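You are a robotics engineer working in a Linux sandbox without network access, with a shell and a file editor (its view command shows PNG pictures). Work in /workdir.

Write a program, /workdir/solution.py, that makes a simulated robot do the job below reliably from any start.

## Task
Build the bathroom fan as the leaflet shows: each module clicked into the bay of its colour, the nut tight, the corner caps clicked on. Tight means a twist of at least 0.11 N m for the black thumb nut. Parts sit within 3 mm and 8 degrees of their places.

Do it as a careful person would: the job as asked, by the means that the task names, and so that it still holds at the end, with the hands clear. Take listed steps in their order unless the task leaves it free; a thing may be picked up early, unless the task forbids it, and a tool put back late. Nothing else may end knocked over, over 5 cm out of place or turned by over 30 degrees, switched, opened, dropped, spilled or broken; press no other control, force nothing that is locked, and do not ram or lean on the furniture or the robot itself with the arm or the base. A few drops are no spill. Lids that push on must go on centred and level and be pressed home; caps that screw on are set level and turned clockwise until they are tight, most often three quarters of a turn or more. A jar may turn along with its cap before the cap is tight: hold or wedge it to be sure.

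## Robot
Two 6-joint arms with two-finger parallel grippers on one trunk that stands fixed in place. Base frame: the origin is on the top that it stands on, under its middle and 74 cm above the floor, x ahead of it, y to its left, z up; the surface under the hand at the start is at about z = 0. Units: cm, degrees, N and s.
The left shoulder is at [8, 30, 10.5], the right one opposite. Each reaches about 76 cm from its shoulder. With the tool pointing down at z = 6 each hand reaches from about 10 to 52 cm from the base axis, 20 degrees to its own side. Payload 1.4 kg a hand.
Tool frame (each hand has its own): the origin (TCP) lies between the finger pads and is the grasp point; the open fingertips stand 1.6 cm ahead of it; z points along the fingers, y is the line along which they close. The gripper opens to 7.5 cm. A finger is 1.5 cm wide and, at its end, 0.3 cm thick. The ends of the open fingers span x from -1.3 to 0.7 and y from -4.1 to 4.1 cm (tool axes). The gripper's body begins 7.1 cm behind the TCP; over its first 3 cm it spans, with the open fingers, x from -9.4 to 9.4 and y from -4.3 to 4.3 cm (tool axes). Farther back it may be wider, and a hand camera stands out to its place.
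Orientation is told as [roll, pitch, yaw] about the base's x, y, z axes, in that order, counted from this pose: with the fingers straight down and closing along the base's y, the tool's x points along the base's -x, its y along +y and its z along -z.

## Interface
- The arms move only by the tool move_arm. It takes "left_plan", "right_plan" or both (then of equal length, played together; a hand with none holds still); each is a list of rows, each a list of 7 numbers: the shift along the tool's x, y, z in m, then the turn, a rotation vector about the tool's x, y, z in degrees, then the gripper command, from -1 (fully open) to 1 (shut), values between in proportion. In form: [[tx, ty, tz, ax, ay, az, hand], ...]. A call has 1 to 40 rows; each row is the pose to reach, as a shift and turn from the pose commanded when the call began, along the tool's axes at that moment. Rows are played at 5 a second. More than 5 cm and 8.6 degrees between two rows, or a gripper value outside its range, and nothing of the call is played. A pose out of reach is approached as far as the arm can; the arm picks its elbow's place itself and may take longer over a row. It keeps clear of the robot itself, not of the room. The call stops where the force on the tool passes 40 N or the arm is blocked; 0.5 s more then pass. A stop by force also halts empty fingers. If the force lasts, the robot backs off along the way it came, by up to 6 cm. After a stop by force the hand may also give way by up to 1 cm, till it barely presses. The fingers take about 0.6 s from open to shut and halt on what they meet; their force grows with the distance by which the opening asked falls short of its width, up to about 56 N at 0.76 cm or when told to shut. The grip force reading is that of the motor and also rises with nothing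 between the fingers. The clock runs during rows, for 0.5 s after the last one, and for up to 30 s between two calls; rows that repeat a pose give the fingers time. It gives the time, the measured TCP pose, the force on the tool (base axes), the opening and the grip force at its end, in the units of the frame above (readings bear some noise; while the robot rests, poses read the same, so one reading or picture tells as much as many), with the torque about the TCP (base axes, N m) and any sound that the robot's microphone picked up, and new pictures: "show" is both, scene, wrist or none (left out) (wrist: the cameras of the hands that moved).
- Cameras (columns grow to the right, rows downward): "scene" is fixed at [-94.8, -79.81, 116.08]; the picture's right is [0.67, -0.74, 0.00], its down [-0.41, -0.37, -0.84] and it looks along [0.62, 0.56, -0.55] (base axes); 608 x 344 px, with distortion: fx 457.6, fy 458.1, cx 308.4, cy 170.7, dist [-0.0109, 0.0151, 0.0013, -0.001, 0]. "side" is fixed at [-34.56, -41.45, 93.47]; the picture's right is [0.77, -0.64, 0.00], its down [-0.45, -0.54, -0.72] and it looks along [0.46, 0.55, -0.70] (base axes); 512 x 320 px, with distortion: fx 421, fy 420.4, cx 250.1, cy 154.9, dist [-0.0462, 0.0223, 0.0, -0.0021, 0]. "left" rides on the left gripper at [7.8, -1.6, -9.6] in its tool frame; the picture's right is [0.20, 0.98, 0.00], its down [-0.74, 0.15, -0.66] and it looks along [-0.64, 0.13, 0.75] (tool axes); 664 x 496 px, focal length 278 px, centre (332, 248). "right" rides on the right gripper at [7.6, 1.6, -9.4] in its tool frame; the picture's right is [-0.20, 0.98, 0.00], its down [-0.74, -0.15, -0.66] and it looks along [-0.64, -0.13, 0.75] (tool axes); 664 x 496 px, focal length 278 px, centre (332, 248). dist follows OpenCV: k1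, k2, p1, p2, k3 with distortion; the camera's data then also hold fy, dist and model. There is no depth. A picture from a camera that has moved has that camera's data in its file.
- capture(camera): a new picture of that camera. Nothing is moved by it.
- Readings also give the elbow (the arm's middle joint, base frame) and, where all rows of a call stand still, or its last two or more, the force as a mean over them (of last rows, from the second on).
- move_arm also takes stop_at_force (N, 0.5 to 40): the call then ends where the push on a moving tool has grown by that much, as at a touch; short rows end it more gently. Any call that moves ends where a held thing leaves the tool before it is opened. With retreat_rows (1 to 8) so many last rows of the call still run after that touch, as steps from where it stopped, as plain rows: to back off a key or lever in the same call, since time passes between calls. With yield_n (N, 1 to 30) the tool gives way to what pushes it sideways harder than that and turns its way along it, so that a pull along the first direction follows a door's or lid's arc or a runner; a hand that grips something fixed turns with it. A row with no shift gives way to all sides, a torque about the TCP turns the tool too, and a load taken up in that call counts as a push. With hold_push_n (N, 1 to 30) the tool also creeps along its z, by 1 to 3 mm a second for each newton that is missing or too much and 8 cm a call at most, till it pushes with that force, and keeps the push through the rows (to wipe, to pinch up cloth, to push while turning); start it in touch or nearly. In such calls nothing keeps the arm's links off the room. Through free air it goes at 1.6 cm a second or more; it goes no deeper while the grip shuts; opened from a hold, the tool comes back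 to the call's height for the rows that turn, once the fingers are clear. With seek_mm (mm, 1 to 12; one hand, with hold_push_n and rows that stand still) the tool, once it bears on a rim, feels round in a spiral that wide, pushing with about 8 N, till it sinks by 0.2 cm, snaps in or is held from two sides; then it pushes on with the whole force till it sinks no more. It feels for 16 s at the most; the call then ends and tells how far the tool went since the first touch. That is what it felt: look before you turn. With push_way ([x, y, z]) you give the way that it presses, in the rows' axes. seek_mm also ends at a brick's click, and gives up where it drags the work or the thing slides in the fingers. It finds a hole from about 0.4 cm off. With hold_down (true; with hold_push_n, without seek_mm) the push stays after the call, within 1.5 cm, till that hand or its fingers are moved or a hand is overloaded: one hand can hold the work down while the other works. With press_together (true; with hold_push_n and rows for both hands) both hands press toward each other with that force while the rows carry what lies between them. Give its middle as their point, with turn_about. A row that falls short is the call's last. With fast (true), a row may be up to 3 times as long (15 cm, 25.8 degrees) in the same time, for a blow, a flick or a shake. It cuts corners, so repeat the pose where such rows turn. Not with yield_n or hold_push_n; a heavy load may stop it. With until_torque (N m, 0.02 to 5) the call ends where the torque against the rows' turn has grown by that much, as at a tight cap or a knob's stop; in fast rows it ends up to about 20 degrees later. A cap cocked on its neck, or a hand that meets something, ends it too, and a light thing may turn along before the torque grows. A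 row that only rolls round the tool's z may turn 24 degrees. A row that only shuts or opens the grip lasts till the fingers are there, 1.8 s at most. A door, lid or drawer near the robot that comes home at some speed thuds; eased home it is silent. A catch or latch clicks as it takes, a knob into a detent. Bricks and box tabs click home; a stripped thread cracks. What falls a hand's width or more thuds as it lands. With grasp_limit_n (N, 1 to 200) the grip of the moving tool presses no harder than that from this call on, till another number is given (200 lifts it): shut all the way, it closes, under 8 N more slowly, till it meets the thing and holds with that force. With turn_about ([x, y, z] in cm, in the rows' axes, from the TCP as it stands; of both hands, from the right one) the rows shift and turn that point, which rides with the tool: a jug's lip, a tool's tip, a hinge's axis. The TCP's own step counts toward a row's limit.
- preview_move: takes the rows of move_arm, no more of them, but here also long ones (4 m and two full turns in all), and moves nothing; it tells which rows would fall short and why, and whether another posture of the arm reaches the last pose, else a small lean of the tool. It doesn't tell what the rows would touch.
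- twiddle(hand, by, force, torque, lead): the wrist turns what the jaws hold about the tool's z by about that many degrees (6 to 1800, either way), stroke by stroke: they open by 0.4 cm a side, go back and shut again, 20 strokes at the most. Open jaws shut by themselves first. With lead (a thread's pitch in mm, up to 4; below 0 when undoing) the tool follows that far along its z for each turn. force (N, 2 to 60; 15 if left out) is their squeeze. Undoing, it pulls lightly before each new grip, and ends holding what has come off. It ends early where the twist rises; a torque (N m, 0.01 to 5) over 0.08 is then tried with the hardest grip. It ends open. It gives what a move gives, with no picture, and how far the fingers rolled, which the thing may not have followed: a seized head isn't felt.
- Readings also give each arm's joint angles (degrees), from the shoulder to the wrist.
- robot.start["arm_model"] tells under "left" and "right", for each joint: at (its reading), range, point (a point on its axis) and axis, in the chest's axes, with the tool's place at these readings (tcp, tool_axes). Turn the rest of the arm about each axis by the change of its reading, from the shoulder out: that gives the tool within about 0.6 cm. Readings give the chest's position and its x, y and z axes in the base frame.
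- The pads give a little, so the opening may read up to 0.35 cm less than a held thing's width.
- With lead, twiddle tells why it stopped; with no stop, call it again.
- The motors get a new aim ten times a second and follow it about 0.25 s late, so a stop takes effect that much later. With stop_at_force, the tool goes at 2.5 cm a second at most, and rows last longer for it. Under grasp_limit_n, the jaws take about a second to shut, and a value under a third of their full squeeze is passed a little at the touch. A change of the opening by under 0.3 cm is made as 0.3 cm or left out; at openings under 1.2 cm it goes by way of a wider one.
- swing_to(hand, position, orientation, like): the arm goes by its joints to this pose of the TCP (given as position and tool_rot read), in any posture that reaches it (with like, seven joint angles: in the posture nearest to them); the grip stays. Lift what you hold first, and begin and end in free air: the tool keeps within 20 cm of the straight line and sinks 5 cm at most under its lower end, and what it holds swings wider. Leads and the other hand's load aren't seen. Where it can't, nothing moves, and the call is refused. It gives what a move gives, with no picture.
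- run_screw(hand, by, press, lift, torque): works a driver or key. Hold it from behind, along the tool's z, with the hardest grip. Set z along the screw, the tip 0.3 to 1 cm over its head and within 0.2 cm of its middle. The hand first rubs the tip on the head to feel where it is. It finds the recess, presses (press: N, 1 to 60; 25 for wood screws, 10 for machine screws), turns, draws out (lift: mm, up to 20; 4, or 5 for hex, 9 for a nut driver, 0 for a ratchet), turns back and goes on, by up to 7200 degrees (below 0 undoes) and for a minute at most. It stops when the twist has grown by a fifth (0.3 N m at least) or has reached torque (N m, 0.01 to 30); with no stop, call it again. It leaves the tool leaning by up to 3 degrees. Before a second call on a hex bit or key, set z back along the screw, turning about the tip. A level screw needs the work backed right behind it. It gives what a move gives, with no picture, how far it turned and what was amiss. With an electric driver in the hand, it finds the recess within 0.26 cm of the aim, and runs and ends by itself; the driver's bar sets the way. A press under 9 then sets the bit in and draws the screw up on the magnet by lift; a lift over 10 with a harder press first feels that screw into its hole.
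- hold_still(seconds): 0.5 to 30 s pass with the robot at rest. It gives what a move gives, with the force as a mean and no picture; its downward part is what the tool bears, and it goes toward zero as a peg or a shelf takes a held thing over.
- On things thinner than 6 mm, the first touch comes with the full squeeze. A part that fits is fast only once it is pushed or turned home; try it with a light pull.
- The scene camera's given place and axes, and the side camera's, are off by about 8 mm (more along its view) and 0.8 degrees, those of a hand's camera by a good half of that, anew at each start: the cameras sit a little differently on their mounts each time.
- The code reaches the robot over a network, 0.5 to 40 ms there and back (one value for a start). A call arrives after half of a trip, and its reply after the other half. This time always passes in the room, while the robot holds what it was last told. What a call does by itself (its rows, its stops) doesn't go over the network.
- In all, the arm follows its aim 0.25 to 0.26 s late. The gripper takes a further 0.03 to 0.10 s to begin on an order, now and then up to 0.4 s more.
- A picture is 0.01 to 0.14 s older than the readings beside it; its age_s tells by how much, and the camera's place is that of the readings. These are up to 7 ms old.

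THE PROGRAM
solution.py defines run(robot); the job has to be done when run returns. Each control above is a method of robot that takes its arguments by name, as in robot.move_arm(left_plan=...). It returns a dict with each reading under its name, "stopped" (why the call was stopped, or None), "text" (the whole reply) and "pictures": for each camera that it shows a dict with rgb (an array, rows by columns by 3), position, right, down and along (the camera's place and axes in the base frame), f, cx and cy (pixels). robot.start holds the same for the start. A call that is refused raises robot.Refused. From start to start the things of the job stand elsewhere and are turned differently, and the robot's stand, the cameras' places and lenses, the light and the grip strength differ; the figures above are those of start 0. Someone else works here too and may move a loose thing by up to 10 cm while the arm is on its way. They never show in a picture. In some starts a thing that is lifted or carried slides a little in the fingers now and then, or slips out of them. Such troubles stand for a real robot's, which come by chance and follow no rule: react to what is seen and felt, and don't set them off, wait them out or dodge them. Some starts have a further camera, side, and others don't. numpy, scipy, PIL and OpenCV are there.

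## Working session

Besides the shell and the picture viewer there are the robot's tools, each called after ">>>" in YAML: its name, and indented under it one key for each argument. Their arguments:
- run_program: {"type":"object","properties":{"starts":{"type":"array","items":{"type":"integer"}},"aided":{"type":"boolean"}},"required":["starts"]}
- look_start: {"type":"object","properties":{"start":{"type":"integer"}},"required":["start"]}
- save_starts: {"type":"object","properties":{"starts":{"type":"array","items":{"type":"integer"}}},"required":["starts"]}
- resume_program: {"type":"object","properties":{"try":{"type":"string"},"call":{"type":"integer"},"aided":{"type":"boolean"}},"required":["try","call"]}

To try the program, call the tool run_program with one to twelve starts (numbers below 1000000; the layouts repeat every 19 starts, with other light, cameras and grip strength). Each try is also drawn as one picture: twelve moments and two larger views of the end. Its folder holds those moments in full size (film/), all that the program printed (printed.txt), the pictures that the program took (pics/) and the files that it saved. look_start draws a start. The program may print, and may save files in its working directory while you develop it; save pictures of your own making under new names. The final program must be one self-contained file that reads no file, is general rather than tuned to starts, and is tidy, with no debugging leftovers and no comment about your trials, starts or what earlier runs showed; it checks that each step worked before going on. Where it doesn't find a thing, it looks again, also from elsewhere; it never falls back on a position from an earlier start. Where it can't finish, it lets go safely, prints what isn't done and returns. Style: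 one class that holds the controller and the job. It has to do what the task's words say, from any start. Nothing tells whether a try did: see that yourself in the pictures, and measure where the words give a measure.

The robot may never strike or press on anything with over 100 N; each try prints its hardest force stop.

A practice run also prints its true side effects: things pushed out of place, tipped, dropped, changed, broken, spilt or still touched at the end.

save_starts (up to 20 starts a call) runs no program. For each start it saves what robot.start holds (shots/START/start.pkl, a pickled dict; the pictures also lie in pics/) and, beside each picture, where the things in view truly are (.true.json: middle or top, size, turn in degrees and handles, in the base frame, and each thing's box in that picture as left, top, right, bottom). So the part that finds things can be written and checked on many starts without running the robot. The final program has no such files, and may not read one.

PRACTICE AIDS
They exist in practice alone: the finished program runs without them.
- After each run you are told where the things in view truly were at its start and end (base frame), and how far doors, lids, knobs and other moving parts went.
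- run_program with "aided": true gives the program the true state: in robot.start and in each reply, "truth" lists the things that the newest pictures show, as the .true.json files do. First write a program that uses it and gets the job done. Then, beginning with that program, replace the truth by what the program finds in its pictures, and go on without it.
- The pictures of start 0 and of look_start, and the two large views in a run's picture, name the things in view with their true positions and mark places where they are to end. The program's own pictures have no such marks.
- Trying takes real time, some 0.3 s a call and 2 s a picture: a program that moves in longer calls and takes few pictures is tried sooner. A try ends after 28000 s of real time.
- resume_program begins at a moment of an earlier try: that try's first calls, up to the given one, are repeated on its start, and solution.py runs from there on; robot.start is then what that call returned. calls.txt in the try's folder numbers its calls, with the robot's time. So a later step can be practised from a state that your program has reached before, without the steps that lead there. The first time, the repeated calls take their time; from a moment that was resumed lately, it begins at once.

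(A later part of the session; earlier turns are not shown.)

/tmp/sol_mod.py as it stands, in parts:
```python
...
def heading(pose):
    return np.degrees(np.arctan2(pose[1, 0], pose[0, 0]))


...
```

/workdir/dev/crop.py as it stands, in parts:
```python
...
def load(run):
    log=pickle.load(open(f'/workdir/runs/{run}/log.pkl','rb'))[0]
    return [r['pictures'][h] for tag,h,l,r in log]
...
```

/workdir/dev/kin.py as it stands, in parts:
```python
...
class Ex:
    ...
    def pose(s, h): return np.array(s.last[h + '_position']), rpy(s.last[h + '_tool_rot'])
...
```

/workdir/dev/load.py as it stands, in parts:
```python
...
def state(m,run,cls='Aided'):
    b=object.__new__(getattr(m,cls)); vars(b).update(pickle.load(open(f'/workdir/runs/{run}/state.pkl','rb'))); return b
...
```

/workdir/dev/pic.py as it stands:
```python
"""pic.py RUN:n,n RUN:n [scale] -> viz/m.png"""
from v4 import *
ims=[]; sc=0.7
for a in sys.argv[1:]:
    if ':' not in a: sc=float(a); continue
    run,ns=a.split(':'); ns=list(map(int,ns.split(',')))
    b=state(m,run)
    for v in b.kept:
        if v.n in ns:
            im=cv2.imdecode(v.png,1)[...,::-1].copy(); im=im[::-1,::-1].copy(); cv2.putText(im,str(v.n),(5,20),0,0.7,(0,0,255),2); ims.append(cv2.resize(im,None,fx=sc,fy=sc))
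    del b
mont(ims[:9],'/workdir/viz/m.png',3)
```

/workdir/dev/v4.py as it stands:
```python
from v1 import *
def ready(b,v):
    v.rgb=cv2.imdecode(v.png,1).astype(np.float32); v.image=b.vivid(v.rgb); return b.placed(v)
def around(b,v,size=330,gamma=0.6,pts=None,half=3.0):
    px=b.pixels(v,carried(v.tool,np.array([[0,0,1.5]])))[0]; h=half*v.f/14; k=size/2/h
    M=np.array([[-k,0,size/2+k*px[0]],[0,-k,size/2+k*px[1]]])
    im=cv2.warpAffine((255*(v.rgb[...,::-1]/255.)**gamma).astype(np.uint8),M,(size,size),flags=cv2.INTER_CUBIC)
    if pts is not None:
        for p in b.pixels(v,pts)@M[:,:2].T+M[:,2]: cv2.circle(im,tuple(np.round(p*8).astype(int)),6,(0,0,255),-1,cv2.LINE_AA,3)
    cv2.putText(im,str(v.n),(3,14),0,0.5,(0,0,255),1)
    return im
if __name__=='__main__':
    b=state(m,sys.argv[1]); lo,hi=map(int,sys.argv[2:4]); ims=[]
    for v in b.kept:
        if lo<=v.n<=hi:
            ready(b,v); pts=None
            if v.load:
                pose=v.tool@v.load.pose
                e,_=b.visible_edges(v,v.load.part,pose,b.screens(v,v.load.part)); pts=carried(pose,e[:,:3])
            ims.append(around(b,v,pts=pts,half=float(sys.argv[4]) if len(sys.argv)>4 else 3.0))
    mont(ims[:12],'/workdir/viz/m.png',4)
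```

```bash
cd /workdir; cat src/c_see.py | sed -n 1,440p
```

```text
    # ------------------------------------------------------------------ fitting shapes to pictures

    def view_of(self, arm, reply):
        """A hand camera's picture with the readings that go with it."""
        picture = reply["pictures"][arm.name]
        rgb = np.asarray(picture["rgb"], np.float32)
        return self.placed(Record(arm=arm, posture=arm.posture, width=arm.width, load=arm.load, f=picture["f"],
                                  centre=np.array([picture["cx"], picture["cy"]]) - 0.5, rgb=rgb, image=self.vivid(rgb)))

    @staticmethod
    def vivid(rgb):
        """The picture with its shadows lifted and its colours made stronger, so that faint edges show."""
        lifted = 255 * (rgb / 255) ** 0.7
        return 2 * lifted - lifted.mean(2, keepdims=True)

    def placed(self, view):
        view.tool = self.tool(view.arm, view.posture)
        view.camera = view.tool @ self.true_mount(view.arm)
        return view

    def fixed_view(self, picture):
        """A picture of a fixed camera, freed of its distortion."""
        centre = np.array([picture["cx"], picture["cy"]]) - 0.5
        lens = np.array([[picture["f"], 0, centre[0]], [0, picture.get("fy", picture["f"]), centre[1]], [0, 0, 1]])
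        rgb = cv2.undistort(np.asarray(picture["rgb"], np.float32), lens, np.array(picture.get("dist", [0.0] * 5)))
        return Record(arm=None, camera=self.stated_camera(picture), f=picture["f"], centre=centre, rgb=rgb)

    @staticmethod
    def pixels(view, points):
        inside = (points - view.camera[:3, 3]) @ view.camera[:3, :3]
        return view.f * inside[..., :2] / np.maximum(inside[..., 2:], 0.01) + view.centre

    @staticmethod
    def sample(image, pixels):
        flat = pixels.reshape(-1, 2).astype(np.float32)
        rows = np.resize(flat, (-(-len(flat) // 1000), 1000, 2))
        values = cv2.remap(image, rows, None, cv2.INTER_LINEAR, borderMode=cv2.BORDER_REPLICATE)
        return values.reshape((-1,) + image.shape[2:])[:len(flat)].reshape(pixels.shape[:-1] + image.shape[2:])

    @staticmethod
    def in_frame(view, pixels, margin=3):
        return ((pixels > margin) & (pixels < np.array(view.rgb.shape[1::-1]) - 1 - margin)).all(-1)

    @staticmethod
    def drum_edges(eye, radius, top, rims, sign=0):
        """The edges of an upright cylinder; its far rim, near rim and foot, if given, have radii of their own."""
        facing, across = np.arctan2(eye[1], eye[0]), np.arccos(min(radius / np.hypot(*eye[:2]), 0.9))
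        edges = [arc([0, 0, top], rims[0], 24, sign, facing + np.pi, np.pi - across),
                 arc([0, 0, top], rims[1], 12, 0, facing, across)]
        edges += [arc([0, 0, 0], foot, 14, sign, facing, 0.9 * across) for foot in rims[2:]]
        for side in (1, -1) if across > 0.7 else ():
            x, y = radius * np.cos(facing + side * across), radius * np.sin(facing + side * across)
            edges.append(line([x, y, top - 1.3], [x, y, top], 4, side * sign))
        return edges

    @staticmethod
    def box_edges(eye, centre, half, top, sign=0, chamfer=0.0):
        """The outline of a box; the sign doesn't hold for its top, which may shine."""
        edges = []
        upper, lower = list(sides(centre, half, top)), list(sides(centre, half - chamfer, 0))
        facing = [(eye - start) @ outward > 0 for start, _, outward in upper]
        for k in range(4):
            start, end, _ = lower[k] if facing[k] else upper[k]
            edges.append(line(start, end, int(4 * np.linalg.norm(end - start)) + 2, sign * facing[k]))
            if facing[k] != facing[k - 1]:
                edges.append(line(lower[k][0], upper[k][0], 4, sign if facing[k - 1] else -sign, 0.25))
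        return edges

    @staticmethod
    def past_drum(eye, points, radius, top):
        """Which points beside an upright cylinder the eye sees past it."""
        way = points + (eye - points) * np.linspace(0, 1, 12)[:, None, None] * (top - points[:, 2:]) / (eye[2] - points[:, 2:])
        return (np.hypot(way[..., 0], way[..., 1]) > radius).all(0)

    def motor_edges(self, eye):
        facing, across = np.arctan2(eye[1], eye[0]), np.arccos(min(2.06 / np.hypot(*eye[:2]), 0.9))
        edges = self.drum_edges(eye, 2.08, 3.55, (1.99, 2.02, 2.06))
        edges += [arc([0, 0, z], 2.07, 16, 0, facing, 0.85 * across) for z in COPPER_BAND]
        for side in (1, -1):
            lug = np.vstack(self.box_edges(eye, np.array([side * LUG.middle, 0]), LUG.half, LUG.top, 1))
            edges.append(lug[self.past_drum(eye, lug[:, :3], 2.0, 3.6)])
        return edges

    @staticmethod
    def toppled_edges(eye):
        x, y, z, _ = np.linalg.solve(ON_ITS_SIDE, np.r_[eye, 1])
        facing, across = np.arctan2(y, x), np.arccos(min(2.06 / np.hypot(x, y), 0.9))
        edges = [arc([0, 0, level], 2.05, 14, 0, facing, 0.85 * across) for level in (0.03, *COPPER_BAND, 3.57)]
        edges += [arc([0, 0, end], 2.03, 14, 0, facing + np.pi, 1.4) for end, side in ((0, -1), (3.6, 1)) if side * (z - end) > 3]
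        for side in (1, -1):
            for radius, angle, ends in ((2.07, across, (0, 3.6)), (0.3, np.pi / 2, (5.0, SHAFT_TOP))):
                start = radius * np.array([np.cos(facing + side * angle), np.sin(facing + side * angle)])
                edges.append(line([*start, ends[0]], [*start, ends[1]], 10))
        edges = np.vstack(edges)
        return np.c_[carried(ON_ITS_SIDE, edges[:, :3]), edges[:, 3:6] @ ON_ITS_SIDE[:3, :3].T, edges[:, 6]]

    def housing_edges(self, eye):
        edges = [line(start, end, 26, -1, 0.2) for start, end, _ in sides(0, 8, PLATE)]
        fitted = [part.kind for part in self.parts if part.fitted]
        for name, centre in BAYS.items():
            half = np.array(KINDS[name].half)
            for (start, end, outward), (outer_start, outer_end, _) in zip(sides(centre, half + 0.035, BAY_WALL),
                                                                          sides(centre, half + 0.224, BAY_WALL)):
                towards = (eye - start) @ outward
                if towards < -0.5:
                    edges.append(line(outer_start, outer_end, 5, -1))
                if name not in fitted and towards > 0.5:
                    edges.append(line(start, end, 8, 1, 0.2))
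                elif name not in fitted:
                    edges.append(line(start - [0, 0, 0.47], end - [0, 0, 0.47], 4, 1, 0.35))
        facing = np.arctan2(eye[1], eye[0])
        edges.append(arc([0, 0, PLATE], 4.6, 30, 1, facing, 1.4))
        if "motor" not in fitted:
            deep = np.vstack([arc([0, 0, 1.13], 4.6, 24, 1, facing + np.pi, 1.2)]
                             + [arc([0, 0, CUP_RIM], radius, 16, sign, middle, 1.25)
                                for radius, sign in ((2.44, -1), (2.11, 1)) for middle in (np.pi / 2, -np.pi / 2)])
            at_rim = eye + (deep[:, :3] - eye) * (eye[2] - PLATE) / (eye[2] - deep[:, 2:3])
            edges.append(deep[np.hypot(at_rim[:, 0], at_rim[:, 1]) < 4.45])
        return edges

    @staticmethod
    def grille_edges(eye):
        edges = [line(start, end, 20, -1, 0.1) for start, end, outward in sides(0, 8, GRILLE_FACE)
                 if (eye - start) @ outward < 0]
        edges += [line(start, end, 10, 0, 0.1) for start, end, outward in sides(0, 8, GRILLE_FACE)
                  if (eye - start) @ outward >= 0]
        for half, sign in ((5.15, 1), (4.65, -1), (4.2, 1), (3.75, -1), (3.3, 1), (2.85, -1)):
            for start, end, outward in sides(0, half, GRILLE_FACE):
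                if sign * (eye - start) @ outward > 0:
                    middle = (start + end) / 2
                    edges += [line(start, middle, 5, sign, 0.2), line(middle, end, 5, sign, 0.2)]
        return edges

    def edges(self, kind, eye):
        """Samples on the edges that a thing shows to an eye placed so in the thing's own frame."""
        if kind == "housing":
            return np.vstack(self.housing_edges(eye))
        if kind == "grille":
            return np.vstack(self.grille_edges(eye))
        if kind == "motor":
            return np.vstack(self.motor_edges(eye))
        if kind == "toppled motor":
            return self.toppled_edges(eye)
        if kind == "impeller":
            near = np.arctan2(eye[1], eye[0])
            return np.vstack(self.drum_edges(eye, 1.62, 2.4, (1.6, 1.6))
                             + [arc([0, 0, 2.4], 0.465, 7, 1, near, 1.4), arc([0, 0, 2.4], 0.37, 7, 1, near + np.pi, 1.4)])
        if kind == "nut":
            return np.vstack(self.drum_edges(eye, 1.1, 1.4, (1.07, 1.065, 1.01), 1))
        if kind == "cap":
            return np.vstack(self.drum_edges(eye, 0.775, 1.4, (0.758, 0.773, 0.73)))
        half, top = np.array(KINDS[kind.split()[0]].half) - 0.025, MODULE["top"]
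        edges = self.box_edges(eye, 0, half, top, int(kind == "black"), 0.03)
        if kind == "black in shadow":
            edges += [line(start, end, int(3 * np.linalg.norm(end - start)) + 1)
                      for start, end, outward in sides(0, half - 0.02, top) if (eye - start) @ outward > 0.12 * eye[2]]
        return np.vstack(edges)

    def turned_to_lugs(self, view, pose):
        """The motor's pose, turned so that its lugs lie where the view is darkest."""
        yaws = np.arange(-90, 270, 2.0)
        face = np.stack(grid([2.2, 2.4], [-0.1, 0.1], [0.3, 0.7, 1.1]), 1)
        points = carried(turn("z", yaws), face).reshape(-1, 3)
        seen = self.past_drum(np.linalg.solve(pose, view.camera[:, 3])[:3], points, 2.1, 3.6)
        points = carried(pose, points)
        seen &= self.unhidden(view.camera[:3, 3], points, [hull_planes(carried(view.tool, corners))
                                                           for corners in self.hand_solids(view.width)])
        shade = np.log(self.sample(view.rgb, self.pixels(view, points)).max(1) + 8)
        darkness = np.where(seen, np.median(shade[seen]) - shade - 0.3, 0).reshape(2, len(yaws) // 2, -1).sum((0, 2))
        return pose @ turn("z", yaws[np.argmax(darkness)])

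    @staticmethod
    def hand_solids(width):
        """The hand as convex bodies in the tool's frame."""
        (tip, knee, shoulder), back = FINGER_FRONT, FINGER_BACK
        pieces = [[tip, knee, back[0], back[1], back[0] + [0, 0.2, 0], back[1] + [0, 0.5, 0]],
                  [knee, shoulder, back[1], back[3], back[1] + [0, 0.5, 0], back[3] + [0, 2.2, 0],
                   [0.7, 2.5, -7.0], [-5.5, 2.5, -7.0]]]
        solids = [np.stack(grid([-7.8, 0.9], [-4.9, 4.9], [-11.0, -6.1]), 1)]
        for piece, side in itertools.product(pieces, (1, -1)):
            corners = np.vstack([piece, np.multiply(piece, [1, 0, 1])])
            solids.append((corners + [0, width / 2, 0]) * [1, side, 1])
        return solids

    def screens(self, view, subject):
        """The planes of the convex bodies that may hide a thing in a view."""
        solids = [carried(view.tool, corners) for corners in self.hand_solids(view.width)]
        for thing in self.parts + [self.housing]:
            held = view.load is not None and view.load.part is thing
            pose = view.tool @ view.load.pose if held else thing.pose
            if pose is None or thing is subject or (view.load is not None and view.load.part is subject):
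                continue
            if thing is self.housing and subject.fitted:
                continue
            if thing.fitted or held or thing is self.housing or thing.kind in ("motor", "grille"):
                solids += [carried(pose, block_corners(block)) for block in BLOCKS[thing.kind]]
        return [hull_planes(corners) for corners in solids]

    @staticmethod
    def unhidden(eye, points, screens, margin=0.06):
        """Which points the eye sees past all the bodies."""
        seen, rays = np.ones(len(points), bool), points - eye
        for planes in screens:
            rate = rays @ planes[:, :3].T
            when = (margin - planes[:, :3] @ eye - planes[:, 3]) / np.where(np.abs(rate) < 1e-9, 1e-9, rate)
            enters = np.where(rate < 0, when, -np.inf).max(1)
            leaves = np.where(rate >= 0, when, np.inf).min(1)
            seen &= ~((enters < leaves) & (enters < 1) & (leaves > 0))
        return seen

    def visible_edges(self, view, thing, pose, screens):
        """The edge samples that the view shows, and their share of all."""
        edges = self.edges(thing.kind, np.linalg.solve(pose, view.camera[:, 3])[:3])
        if view.load is not None and view.load.part is thing:
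            edges = np.vstack([edges, view.load.lettering])
        points = carried(pose, edges[:, :3])
        seen = self.in_frame(view, self.pixels(view, points)) & self.unhidden(view.camera[:3, 3], points, screens)
        return edges[seen], seen.mean()

    def projected(self, view, edges, pose):
        """The samples' places in the picture and their normals there."""
        pixels = self.pixels(view, carried(pose, edges[:, :3]))
        along = self.pixels(view, carried(pose, edges[:, :3] + 0.01 * edges[:, 3:6])) - pixels
        along /= np.linalg.norm(along, axis=-1, keepdims=True) + 1e-12
        return pixels, along[..., ::-1] * [-1, 1]

    @staticmethod
    def pixel_slopes(view, edges, pose, normals):
        """How far each sample moves along its normal for a twist of the pose."""
        points = carried(pose, edges[:, :3])
        inside = (points - view.camera[:3, 3]) @ view.camera[:3, :3]
        slope = np.c_[normals, -(normals * inside[:, :2]).sum(1) / inside[:, 2]] * view.f / inside[:, 2:]
        slope = slope @ view.camera[:3, :3].T
        return np.c_[slope, np.radians(np.cross(points - pose[:3, 3], slope))]

    @staticmethod
    def edge_maps(image, slack):
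        """The strength of edges within so many pixels: rising in 16 directions, then either way in 8."""
        smooth = cv2.GaussianBlur(image, (0, 0), 0.9)
        dx, dy = (cv2.Sobel(smooth, -1, k, 1 - k, ksize=1) for k in (1, 0))
        slopes = [dx * float(np.cos(angle)) + dy * float(np.sin(angle)) for angle in np.arange(8) * np.pi / 8]
        sizes = np.sqrt([cv2.transform(slope * slope, np.ones((1, 3))) for slope in slopes])
        strength = np.maximum(sizes - np.roll(sizes, 4, 0), 0)
        strength /= strength + 20
        rising = np.array([cv2.transform(slope, np.ones((1, 3))) >= 0 for slope in slopes])
        disc = cv2.getStructuringElement(cv2.MORPH_ELLIPSE, (2 * slack + 1,) * 2)
        return np.array([cv2.blur(cv2.dilate(layer, disc), (slack | 1, slack | 1))
                         for layer in (*(strength * rising), *(strength * ~rising), *strength)])

    def best_match(self, view, edges, poses, slack):
        """The one of many poses at which the edges lie best on the picture's."""
        pixels, normals = self.projected(view, edges, poses)
        pixels = np.clip(pixels.round().astype(int), 0, np.array(view.rgb.shape[1::-1]) - 1)
        low, high = np.maximum(pixels.min((0, 1)) - 4, 0), pixels.max((0, 1)) + 5
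        maps = self.edge_maps(view.image[low[1]:high[1], low[0]:high[0]], slack)
        way = np.round(np.arctan2(normals[..., 1], normals[..., 0]) * 8 / np.pi).astype(int) + 8 * (edges[:, 6] < 0)
        layer = np.where(edges[:, 6] == 0, 16 + way % 8, way % 16)
        return poses[np.argmax(maps[layer, pixels[..., 1] - low[1], pixels[..., 0] - low[0]].mean(1))]

    def search(self, view, edges, pose, doubt):
        """Looks for the edges, from coarse to fine, in all directions in which the pose is in doubt."""
        edges = edges[::1 + len(edges) // 120]
        slopes, root = self.pixel_slopes(view, edges, pose, self.projected(view, edges, pose)[1]), np.linalg.cholesky(doubt)
        _, sizes, axes = np.linalg.svd(slopes @ root / len(edges) ** 0.5, full_matrices=False)
        reach = 2.8 * sizes
        while reach.max() > 1.6:
            step = next(step for step in 1.2 ** np.arange(1, 40) if np.prod(2 * (reach / step).round() + 1) < 6000)
            counts = (reach / step).round()
            offsets = np.stack(grid(*[np.arange(-count, count + 1) for count in counts]), 1) * step / (sizes + 1e-9)
            twists = offsets[np.linalg.norm(offsets, axis=1) < 4.2] @ axes @ root.T
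            poses = shift(*(pose[:3, 3] + twists[:, :3]).T)
            poses[:, :3, :3] = Rotation.from_rotvec(twists[:, 3:], degrees=True).as_matrix() @ pose[:3, :3]
            pose, reach = self.best_match(view, edges, poses, int(0.75 * step)), np.minimum(reach, 1.1 * step)
        return pose

    def edge_offsets(self, view, pixels, normals, signs, reach):
        """How far along its normal each sample finds an edge, and that edge's contrast."""
        steps = np.arange(-reach - 1.25, reach + 1.3, 0.5)
        spots = pixels[:, None] + normals[:, None] * steps[:, None]
        along = (normals[:, ::-1] * [1, -1])[:, None]
        profile = sum(self.sample(view.image, spots + k * along) for k in (-1, -0.33, 0.33, 1)) / 4
        change, steps = profile[:, 3:] - profile[:, :-3], (steps[3:] + steps[:-3]) / 2
        contrast = np.linalg.norm(change, axis=2) * (change.sum(2) * signs[:, None] >= 0)
        before, here, after = contrast[:, :-2], contrast[:, 1:-1], contrast[:, 2:]
        peaks = here * (here >= before) * (here > after)
        pick = np.arange(len(pixels)), np.argmax(peaks * np.exp(-0.5 * (steps[1:-1] / reach) ** 2), 1)
        bend = np.minimum(before[pick] - 2 * here[pick] + after[pick], -1e-6)
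        return steps[1:-1][pick[1]] + 0.25 * np.clip((before[pick] - after[pick]) / bend, -2, 2), peaks[pick]

    def refine(self, view, edges, pose, expected, doubt, reaches, swell=0.025):
        """Fits a pose to the picture's edges.

        "doubt" is the covariance of its twist from the expected one; the outline may look larger or smaller by "swell".
        """
        prior, radial = block_diag(np.linalg.inv(doubt), 1), edges[:, :3] - edges[:, :3].mean(0)
        radial *= swell / np.linalg.norm(radial, axis=1).mean()
        for reach in reaches:
            pixels, normals = self.projected(view, edges, pose)
            offsets, contrast = self.edge_offsets(view, pixels, normals, edges[:, 6], reach)
            jacobian, step = self.pixel_slopes(view, edges, pose, normals), np.zeros(7)
            jacobian = np.c_[jacobian, (jacobian[:, :3] @ pose[:3, :3] * radial).sum(1)]
            for scale in (reach, reach / 2, reach / 3):
                weight = np.clip((contrast - 5) / 25, 0, 1) / (1 + ((offsets - jacobian @ step) / scale) ** 2) ** 2
                known = 4 * (jacobian.T * weight) @ jacobian + prior
                step = np.linalg.solve(known, 4 * jacobian.T @ (weight * offsets) + prior[:, :6] @ twist_between(pose, expected))
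            pose = twisted(pose, step[:6])
        agree = (np.abs(offsets - jacobian @ step) < 0.8) & (contrast > 9)
        return Record(pose=pose, information=np.linalg.inv(np.linalg.inv(known)[:6, :6]) - prior[:6, :6],
                      quality=agree.mean(), count=agree.sum(), view=view)

    def match(self, view, thing, expected, doubt):
        """The best fit of a thing's shape near its expected pose; None if too little of it is in view."""
        screens, pose = self.screens(view, thing), expected
        for reaches in (None, (3, 2), (1.5, 1.5)):
            edges, share = self.visible_edges(view, thing, pose, screens)
            if len(edges) < 14:
                return None
            if reaches is None:
                pose = self.search(view, edges, pose, doubt)
            else:
                fit = self.refine(view, edges, pose, expected, doubt, reaches)
                pose, fit.share, fit.kind = fit.pose, share, thing.kind
        return fit

    # ------------------------------------------------------------------ calibration

    def sensitivity(self, view, point):
        """How a point seen in a view moves with the unknowns of its arm, and its doubt from the joints' play."""
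        joints = self.jacobian(view.arm, view.posture, point)
        slide, axes = np.eye(6, 3), view.tool[:3, :3]
        full = np.zeros((6, len(self.estimate)))
        full[:, view.arm.unknowns] = np.hstack([
            slide, hinge_twists(np.eye(3)[:2], view.arm.base[:3, 3], point), joints,
            joints[:, 1:4] * self.levers(view.posture), slide @ axes, hinge_twists(axes.T, view.camera[:3, 3], point)])
        return full, (joints * JOINT_PLAY ** 2) @ joints.T + np.diag([0.02] * 3 + [0.05] * 3) ** 2

    def mark(self):
        """What the housing's place is judged by: the housing itself, or the grille once that covers it."""
        return next((part for part in self.parts if part.kind == "grille" and part.fitted), self.housing)

    def doubt_about_mark(self, view):
        """The covariance of the twist by which a view shows the mark off its believed pose."""
        slope, play = self.sensitivity(view, self.mark().pose[:3, 3])
        slope[[0, 1, 5], [0, 1, 2]] = -1
        return slope @ self.covariance @ slope.T + play

    def calibrate(self, fit=None, thing=None):
        """Adds a sighting, and fits the housing's place and the arms' errors to all sightings."""
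        if fit is not None:
            noise = np.linalg.inv(fit.information + np.diag([1e-2] * 3 + [1e-3] * 3))
            self.sightings.append(Record(view=Record(arm=fit.view.arm, posture=fit.view.posture), kind=thing.kind,
                                         seat=thing.seat if thing is self.mark() else None,
                                         relative=np.linalg.solve(fit.view.camera, fit.pose), noise=noise))
        prior = np.diag(PRIOR_DOUBT ** -2)
        for _ in range(3 if len(self.sightings) < 8 else 1):
            information, pull = prior.copy(), -prior @ np.r_[0, 0, 0, self.estimate[3:]]
            for arm in self.arms:
                mount = slice(arm.unknowns.stop - 6, arm.unknowns.stop)
                for found, weight in arm.fingers:
                    information[mount, mount] += weight / len(arm.fingers) ** 0.5
                    pull[mount] += weight @ (found - self.estimate[mount]) / len(arm.fingers) ** 0.5
                at_home = self.placed(Record(arm=arm, posture=arm.home))
                slope = self.sensitivity(at_home, at_home.tool[:3, 3])[0][:3]
                slope[:, mount] = 0
                information += slope.T @ slope / HOME_DOUBT ** 2
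                pull += slope.T @ (self.chain(arm.base, arm.home)[-1] - at_home.tool)[:3, 3] / HOME_DOUBT ** 2
            for sighting in self.sightings:
                pose = self.placed(sighting.view).camera @ sighting.relative
                slope, play = self.sensitivity(sighting.view, pose[:3, 3])
                if sighting.seat is not None:
                    slope[[0, 1, 5], [0, 1, 2]] = -1
                    error, rows = twist_between(pose, self.housing.pose @ sighting.seat), list(range(6))
                else:
                    error = twist_between(pose, shift(z=-pose[2, 3]) @ upright(pose))
                    rows = [2, 3, 4] if sighting.kind == "grille" else [2]
                weight = np.linalg.inv((sighting.noise + play)[np.ix_(rows, rows)])
                if sighting is not self.sightings[-1]:
                    weight /= 1 + error[rows] @ weight @ error[rows] / (4 * len(rows))
                information += slope[rows].T @ weight @ slope[rows]
                pull += slope[rows].T @ weight @ error[rows]
            self.covariance = np.linalg.inv(information)
            self.estimate = self.estimate + self.covariance @ pull
            if self.housing.pose is not None:
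                self.housing.pose = shift(*self.estimate[:2]) @ turn("z", self.estimate[2])
        for part in self.parts:
            if part.fitted:
                part.pose = self.housing.pose @ part.seat

    def measure_fingers(self, view):
        """Finds how the camera sits on the hand from the outline of the wide open fingers."""
        if len(view.arm.fingers) > 2:
            return
        edges = []
        for side in (1, -1):
            front, back = ((points + [0, FULL_OPENING / 2, 0]) * [1, side, 1] for points in (FINGER_FRONT, FINGER_BACK))
            edges += [line(front[0], front[1], 14, -side, 0.1), line(front[1], front[2], 14, -side, 0.1),
                      line(back[0], front[0] - [0, 0.25 * side, 0], 4, -side, 0.25), line(back[1], back[0], 8, -side)]
        edges = np.vstack(edges)
        arm = view.arm
        in_tool = Record(**{**vars(view), "camera": arm.mount})
        at_camera, doubt = shift(*arm.mount[:3, 3]), np.diag(ARM_DOUBT[14:] ** 2)
        edges[:, :3] -= arm.mount[:3, 3]
        fit = self.refine(in_tool, edges, self.search(in_tool, edges, at_camera, 2 * doubt), at_camera, doubt, (3, 2, 1.5), 0)
        if fit.quality > 0.6:
            weight = np.linalg.inv(np.linalg.inv(fit.information + 1e-3 * np.eye(6)) + np.diag([.03] * 3 + [.3] * 3) ** 2)
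            arm.fingers.append((-twist_between(at_camera, fit.pose), weight))
            self.calibrate()
            self.placed(view)

    def begin_anew(self, pose):
        """Takes the housing to be at that pose, and forgets all that was learned while it was believed elsewhere."""
        self.housing.pose = shift(*pose[:2, 3]) @ turn("z", heading(pose))
        self.estimate[:3] = *pose[:2, 3], heading(pose)
        if self.sightings:
            self.sightings, self.leads = [], []
            self.surveys = [survey for survey in self.surveys if survey.arm is None or survey.posture is survey.arm.home]
            for arm in self.arms:
                arm.known, arm.sights = False, 0
            for part in self.parts:
                if part.pose is not None and not part.fitted:
                    self.lose(part, part.pose)

    def sight_housing(self, view):
        """Looks for the housing where it is expected, else all over the view; learns from it and tells whether it is seen."""
        mark, fit, doubt = self.mark(), None, None
        if self.sightings:
            doubt = self.doubt_about_mark(view)
            fit = self.match(view, mark, mark.pose, 2 * doubt)
        if (fit is None or fit.quality < 0.45) and mark is self.housing:
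            fits = (self.match(view, mark, pose, SPOT_DOUBT) for score, pose in self.spot_bays(view) if score > 1.3)
            fit = next((fit for fit in fits if fit and fit.quality > 0.65 and fit.count > 130), None)
            if fit and (doubt is None or np.any(twist_between(mark.pose, fit.pose) ** 2 > 16 * np.diag(doubt) + 1)):
                self.begin_anew(fit.pose)
        if fit is None or fit.quality <= 0.65 or fit.count <= 60:
            return False
        self.calibrate(fit, mark)
        view.arm.sights += 1
        return True
```

```bash
cd /workdir/dev; python3 - <<'EOF'
from v4 import *
b=state(m,'046_start168')
for p in b.parts: print(p.kind,p.fitted,None if p.pose is None else (p.pose[:3,3].round(1),round(heading(p.pose))))
print(b.housing.pose[:3,3],heading(b.housing.pose))
for a in b.arms: print(a.name,a.known,a.sights,b.estimate[a.unknowns].round(2))
EOF
cd ..; grep -n "grille" runs/046_start168/dev.txt | cut -c1-200 | head -40; head -30 runs/046_start168/dev.txt | cut -c1-200
```

```text
motor True (array([26.7, 25.1,  1.8]), 90)
impeller True (array([26.7, 25.1,  5.5]), -60)
nut True (array([26.7, 25.1,  7.9]), 60)
blue True (array([26.7, 19. ,  7.4]), 90)
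black True (array([26.7, 31.2,  7.4]), -90)
orange True (array([20.5, 25.1,  7.4]), 90)
green True (array([32.8, 25.1,  7.4]), 90)
grille False (array([ 48.1, -55.6,  17.1]), 23)
cap False (array([23.3,  8.9, -0.1]), 0)
cap False (array([39.7, 17.4,  0.2]), -1)
cap False (array([48. ,  4. , -0.2]), 0)
cap False (array([ 15.8, -10.6,  -0. ]), 0)
[26.67 25.08  0.  ] -90.16224618133889
left True 7 [-1.05  0.17 -0.38  0.28 -0.73  0.01  0.58 -1.09 -1.58 -0.84 -0.99 -0.14  0.07 -0.07  0.25  0.01 -0.42  0.29 -0.31 -0.06]
right False 0 [-10.26  -1.67  -4.02  -0.14  -0.34   0.12  -3.65  -2.48 -23.51  -3.36  -4.68   0.49  -0.04  -0.15   0.     0.02   0.02   0.45  -0.22   0.15]
3:#9 survey left [ 47. -38. 109.  79. -20. -40.] cam [ 7. 37. 26.] miss ['motor', 'impeller', 'nut', 'blue', 'black', 'orange', 'green', 'grille', 'cap', 'cap', 'cap', 'cap']
4:#9 grille q0.46 n88 off 0.49 -1.15 -0.41 -0.6 1.0 0.5
5:#9 grille q0.39 n74 off 0.10 -0.12 -0.16 0.3 0.5 -29.2
6:#9 grille q0.44 n84 off 0.48 -1.16 -0.40 -0.5 1.1 30.4
18:#9 grille q0.14 n24 off 2.53 0.04 0.51 -0.1 -0.1 2.8
19:#9 grille q0.22 n38 off -0.37 -0.13 0.15 -0.4 -0.0 -27.0
20:#9 grille q0.16 n28 off -1.04 -0.16 0.23 -0.1 -0.3 32.7
26:#11 survey left [-70. -22. 100.  80.  24.  53.] cam [ 4. 13. 27.] miss ['motor', 'impeller', 'nut', 'blue', 'black', 'orange', 'green', 'grille', 'cap', 'cap', 'cap', 'cap']
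59:#11 grille q0.84 n91 off 0.86 1.87 0.06 -0.1 -0.0 0.4
60:#11 grille q0.65 n75 off 0.87 0.96 0.07 -0.1 0.0 -29.4
61:#11 grille q0.84 n91 off 0.87 1.88 0.05 -0.1 -0.0 30.3
64:#14 survey left [  8.  -1. 109.  70. -14.  75.] cam [32. 20. 24.] miss ['motor', 'impeller', 'nut', 'blue', 'black', 'orange', 'green', 'grille', 'cap', 'cap', 'cap']
70:#14 grille q0.20 n34 off 0.29 -2.32 -0.17 0.2 -0.1 7.7
71:#14 grille q0.17 n28 off -0.16 -2.48 0.02 0.1 -0.2 -23.7
72:#14 grille q0.10 n16 off 1.22 -1.78 0.19 0.1 -0.1 -37.3
73:#14 grille q0.23 n24 off 1.60 -0.65 0.00 0.0 -0.0 -0.2
74:#14 grille q0.27 n27 off 2.93 -0.63 -0.01 -0.0 0.0 -30.0
75:#14 grille q0.19 n19 off -0.61 -0.61 0.02 0.0 -0.0 28.3
77:#17 survey left [-61. -17. 112.  82.  15. -11.] cam [11. 25. 25.] miss ['impeller', 'nut', 'blue', 'black', 'orange', 'green', 'grille', 'cap', 'cap']
102:#17 grille q0.22 n36 off -1.21 -1.69 -0.25 0.0 0.1 0.1
103:#17 grille q0.11 n17 off 0.63 0.96 -0.13 0.1 0.2 -9.5
104:#17 grille q0.19 n32 off -2.57 0.15 -0.20 -0.1 -0.0 -26.6
130:#19 survey left [-18.  12.  87.  80. -15. -89.] cam [38. 30. 22.] miss ['impeller', 'black', 'orange', 'green', 'grille', 'cap', 'cap']
143:#19 grille q0.14 n24 off 1.29 -2.28 0.05 0.1 -0.0 -26.2
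144:#19 grille q0.21 n39 off 0.63 -2.37 -0.01 0.0 0.0 12.5
145:#19 grille q0.23 n44 off 1.24 -2.85 -0.08 0.1 -0.2 -20.2
153:#21 survey left [-61. -31.  93.  81.  14. -98.] cam [24. 24. 42.] miss ['impeller', 'black', 'orange', 'grille', 'cap']
161:#23 survey left [-68. -18.  93.  82.  24. -98.] cam [25. 16. 40.] miss ['impeller', 'black', 'orange', 'grille', 'cap']
186:#23 grille q0.12 n10 off -1.13 0.00 0.02 -0.0 -0.0 -0.2
187:#23 grille q0.13 n10 off -1.15 -2.43 0.01 -0.0 -0.0 -30.1
188:#23 grille q0.07 n6 off -0.95 -0.00 0.01 0.0 -0.0 24.4
194:#25 survey left [-88.   6. 108.  56.  15. -97.] cam [20. -2. 22.] miss ['impeller', 'black', 'orange', 'grille', 'cap']
214:#25 grille q0.21 n9 off -1.73 0.06 0.05 -0.0 -0.0 -0.4
215:#25 grille q0.19 n8 off -1.73 -0.00 0.05 -0.0 -0.0 -29.9
216:#25 grille q0.15 n6 off -1.62 0.12 0.04 0.0 -0.0 24.9
217:#31 survey right [  4. -14. 125.  62. -20.  60.] cam [ 21. -40.  21.] miss ['impeller', 'black', 'grille']
242:#31 grille q0.24 n45 off 0.10 2.57 -1.14 1.2 1.0 -4.6
243:#31 grille q0.97 n175 off 0.12 0.01 0.61 2.6 32.8 -3.7
244:#31 grille q0.24 n45 off 1.39 2.51 -2.52 1.4 1.0 25.3
785:Stopped: no arm can get the grille part to its place
#9 housing q0.33 n79 off 1.46 2.06 0.20 -6.2 6.5 2.1
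#9 housing q0.71 n131 off -4.17 2.63 2.61 -1.6 2.8 0.8
#9 survey left [ 47. -38. 109.  79. -20. -40.] cam [ 7. 37. 26.] miss ['motor', 'impeller', 'nut', 'blue', 'black', 'orange', 'green', 'grille', 'cap', 'cap', 'cap', 'cap']
#9 grille q0.46 n88 off 0.49 -1.15 -0.41 -0.6 1.0 0.5
#9 grille q0.39 n74 off 0.10 -0.12 -0.16 0.3 0.5 -29.2
#9 grille q0.44 n84 off 0.48 -1.16 -0.40 -0.5 1.1 30.4
#9 cap q0.00 not in view
#9 motor q0.27 n32 off 0.85 0.85 0.23 0.0 -0.0 -28.7
#9 motor q0.29 n32 off 3.40 -0.74 0.16 -0.0 0.1 -16.0
#9 motor q0.31 n36 off 0.77 -0.19 0.42 0.0 0.1 -1.2
#9 cap q0.52 n30 off -0.64 -0.29 -0.20 -0.0 0.0 -0.0
#9 motor q0.34 n37 off -1.65 -0.37 -0.43 0.0 0.1 -19.0
#9 motor q0.32 n39 off -2.27 0.03 -0.19 -0.1 -0.1 21.1
#9 motor q0.36 n40 off -0.32 -0.02 -0.27 0.0 -0.0 1.4
#9 motor q0.24 n26 off 1.61 -0.22 0.02 -0.0 0.0 1.5
#9 motor q0.26 n31 off 1.45 -0.25 -0.02 -0.0 0.0 28.6
#9 motor q0.27 n32 off -0.03 -0.06 0.03 -0.1 -0.0 4.7
#9 grille q0.14 n24 off 2.53 0.04 0.51 -0.1 -0.1 2.8
#9 grille q0.22 n38 off -0.37 -0.13 0.15 -0.4 -0.0 -27.0
#9 grille q0.16 n28 off -1.04 -0.16 0.23 -0.1 -0.3 32.7
#9 cap q0.45 n26 off 0.11 0.04 -0.02 -0.0 0.0 -0.0
#9 cap q0.43 n25 off 0.97 0.52 0.08 0.0 0.0 -0.0
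#9 cap q0.97 n28 off 2.18 -1.00 0.40 -0.0 0.0 0.0
#9 impeller q0.24 n14 off -0.55 1.06 -0.02 -0.0 0.0 0.0
#11 housing q0.68 n206 off -0.80 -0.23 -0.35 -1.6 1.1 0.4
#11 survey left [-70. -22. 100.  80.  24.  53.] cam [ 4. 13. 27.] miss ['motor', 'impeller', 'nut', 'blue', 'black', 'orange', 'green', 'grille', 'cap', 'cap', 'cap', 'cap']
#11 cap q0.88 n51 off -0.19 0.12 0.00 -0.0 0.0 0.1
#11 cap q0.93 n54 off 0.52 -0.04 0.02 -0.0 -0.0 0.0
#11 blue q0.72 n34 off 0.19 0.11 -0.08 0.0 -0.0 37.1
#11 blue q0.49 n23 off 0.24 0.29 0.11 0.0 0.0 -7.5
```

```bash
cd /workdir/dev; python3 pic.py 046_start168:31,33 0.9; ls ../runs/046_start168 | head -20
```

```text
calls.txt
dev.txt
film
film.png
log.pkl
pics
printed.txt
solution.py
state.pkl
```

View /workdir/viz/m.png

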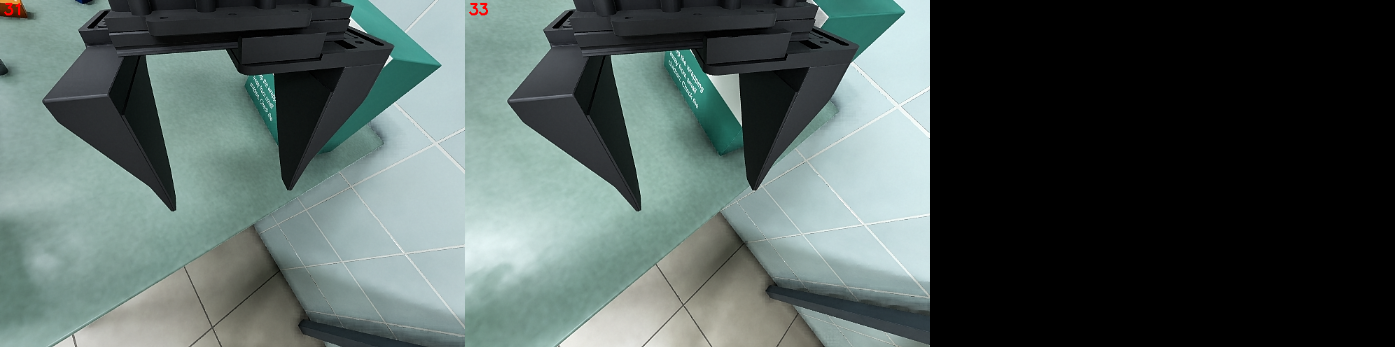

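```bash
cd /workdir; cat src/d_chart.py; cat dev/v16.py; python3 - <<'EOF'
import pickle
L=pickle.load(open('/workdir/runs/046_start168/log.pkl','rb'))
print(type(L), len(L))
EOF
head -c 1500 runs/046_start168/printed.txt
```

```text
    # ------------------------------------------------------------------ charting the table

    def overhead(self, view, layers, height, step=1):
        """A picture, or layers made from it, as it falls on the map at that height; zero outside of it."""
        size = step * CELL
        to_world = np.array([[0, size, MAP_CORNER[0]], [size, 0, MAP_CORNER[1]], [0, 0, height], [0, 0, 1]])
        lens = np.array([[view.f, 0, view.centre[0]], [0, view.f, view.centre[1]], [0, 0, 1]])
        mapping = lens @ np.linalg.inv(view.camera)[:3] @ to_world
        rows, columns = np.indices([count // step for count in MAP_SHAPE], np.float32)
        x, y, depth = np.float32(mapping[:, 0, None, None] * columns + mapping[:, 1, None, None] * rows
                                 + mapping[:, 2, None, None])
        x[depth < 1] = -1e4
        return cv2.remap(layers, x / np.maximum(depth, 1), y / np.maximum(depth, 1), cv2.INTER_LINEAR)

    def on_chart(self, layer, points):
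        return self.sample(np.float32(layer), (points[..., :2] - MAP_CORNER)[..., ::-1])

    def past_hand(self, view):
        """Which pixels of a view don't show the hand or its load."""
        clear = np.ones(view.rgb.shape[:2], np.uint8)
        solids = self.hand_solids(view.width) if view.arm else []
        if view.arm and view.load:
            solids += [carried(view.load.pose, block_corners(block)) for block in BLOCKS[view.load.part.kind]]
        for corners in solids:
            outline = np.clip(self.pixels(view, carried(view.tool, corners)), -1e4, 1e4).astype(np.int32)
            cv2.fillConvexPoly(clear, cv2.convexHull(outline), 0)
        return cv2.erode(clear, disc(5)) > 0

    def find_table(self, view):
        """Notes in a view which pixels show bare table: smooth patches of its tint, not of the wall's paler one."""
        view.tints = cv2.transform(np.log(cv2.GaussianBlur(view.rgb, (0, 0), 1.0) + 6), TINTS)
        view.clear = self.past_hand(view)
        slopes = np.dstack([cv2.Sobel(view.tints, -1, k, 1 - k, scale=1 / 8) * np.float32([1, 2, 3]) for k in (0, 1)])
        rows, columns = np.indices(view.clear.shape)
        rays = np.dstack([columns - view.centre[0], rows - view.centre[1], 0 * rows + view.f]) @ view.camera[:3, :3].T
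        rays /= np.linalg.norm(rays, axis=2, keepdims=True)
        ground = view.camera[:3, 3] - rays * view.camera[2, 3] / np.minimum(rays[..., 2:], -0.35)
        smooth = view.clear & (np.linalg.norm(slopes, axis=2) < 0.045) & (rays[..., 2] < -0.35)
        known = self.on_chart(self.table, ground) > 0.9 if view.arm else np.linalg.norm(ground - [16, 0, 0], axis=2) < 24
        known &= smooth & (np.abs(view.tints[..., 1] - 0.19) < 0.11)
        tint = np.median(view.tints[known], 0) if known.sum() > 500 else None
        if view.arm:
            if known.sum() > 15000 or view.arm.table_tint is None:
                view.arm.table_tint = tint
            tint = view.arm.table_tint
        view.table, view.table_tint = np.zeros(smooth.shape, np.float32), tint
        if tint is not None:
            bright, green, warm = np.moveaxis(view.tints - tint, 2, 0)
            alike = (smooth & (bright > -1.3) & (green + 0.25 * np.maximum(bright, 0) > -0.06) & (green < 0.2)
                     & (view.tints[..., 1] > 0.04) & (np.abs(warm) < 0.04 + np.maximum(green, 0)))
            _, patches = cv2.connectedComponents(cv2.morphologyEx(np.uint8(alike), cv2.MORPH_OPEN, disc(2)), connectivity=4)
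            sizes, overlaps, greens, pallors = (np.bincount(patches.ravel(), layer.ravel())
                                                for layer in (alike, known, view.tints[..., 1], -green - 0.17 * bright))
            joined = (overlaps > np.clip(0.25 * sizes, 60, 2500)) & ((pallors < 0.025 * sizes) | (overlaps == overlaps[1:].max(initial=0)))
            green_enough = (sizes > view.f) & (greens > max(tint[1] - 0.025, 0.12) * sizes) & (pallors < 0.015 * sizes)
            view.table = np.float32((joined | green_enough)[patches] & (patches > 0))

    def chart(self, view=None):
        """Adds a view, and works out how far it is from each place to what may stand above each level."""
        if view is not None:
            self.find_table(view)
            self.surveys.append(Record(**{**vars(view), "rgb": None, "image": None, "tints": None, "spent": True}))
        blocked = np.ones((len(LEVELS),) + CHART.shape[:2], np.uint8)
        for survey in self.surveys:
            blur = self.vagueness(self.placed(survey).arm) if survey.arm else 0.015 * survey.camera[2, 3] + 1
            for k, level in enumerate(LEVELS):
                if level < survey.camera[2, 3] - 4:
                    blocked[k:] &= 1 - cv2.erode(np.uint8(self.overhead(survey, survey.table, level, 4) > 0.7), disc(blur))
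        self.table = blocked[0] == 0
        blocked &= self.block_distance(self.obstacles(), np.dstack([CHART, 0 * self.table])) > 1.5
        for arm in self.arms:
            blocked[2:] &= np.linalg.norm(CHART - arm.base[:2, 3], axis=2) > 15
        self.margins = []
        for layer, least in zip(blocked, (0, 1.5, 3.5, 3.5)):
            layer = cv2.morphologyEx(layer, cv2.MORPH_OPEN, disc(least))
            outside, inside = (cv2.distanceTransform(mask, cv2.DIST_L2, 5) for mask in (1 - layer, layer))
            self.margins.append(np.where(layer, 0.5 - inside, outside - 0.5))

    def unexplored_distance(self, points):
        """How far points are from the unexplored parts, taken as sheer walls and as slopes like the leaflet's."""
        beside = [self.on_chart(margin, points) for margin in self.margins]
        height = points[..., 2]
        sheer = np.min([np.where((aside > 0) & (height > top), np.hypot(aside, height - top), np.maximum(aside, height - top))
                        for aside, top in zip(beside[1:], LEVELS[2:] + (np.inf,))], 0)
        return sheer, np.max([sheer, height - TALLEST, (height + 1.4 * beside[2]) / 1.72], 0)
"""v16.py RUN x y : replays the charting and tells when a place becomes free at each level"""
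from v4 import *
run=sys.argv[1]; P=np.array([float(sys.argv[2]),float(sys.argv[3])])
b=state(m,run); S=b.surveys; kept={v.n:v for v in b.kept if v.survey}; b.kept=None
for p in b.parts: p.pose,p.fitted=None,False
b.surveys=[s for s in S if s.arm is None or s.n==0]; b.chart(); last=None; k=0
def rep(tag):
    global last
    now=[round(float(b.on_chart(mm,P[None])[0]),0) for mm in b.margins]
    if now!=last: print(tag,now)
    last=now
rep('fixed')
for s in S:
    if s.arm is None or s.n==0 or s.n not in kept: continue
    v=ready(b,Record(**vars(kept[s.n]))); b.chart(v); rep((k,s.n,s.arm.name)); k+=1
<class 'list'> 545
STUCK
```

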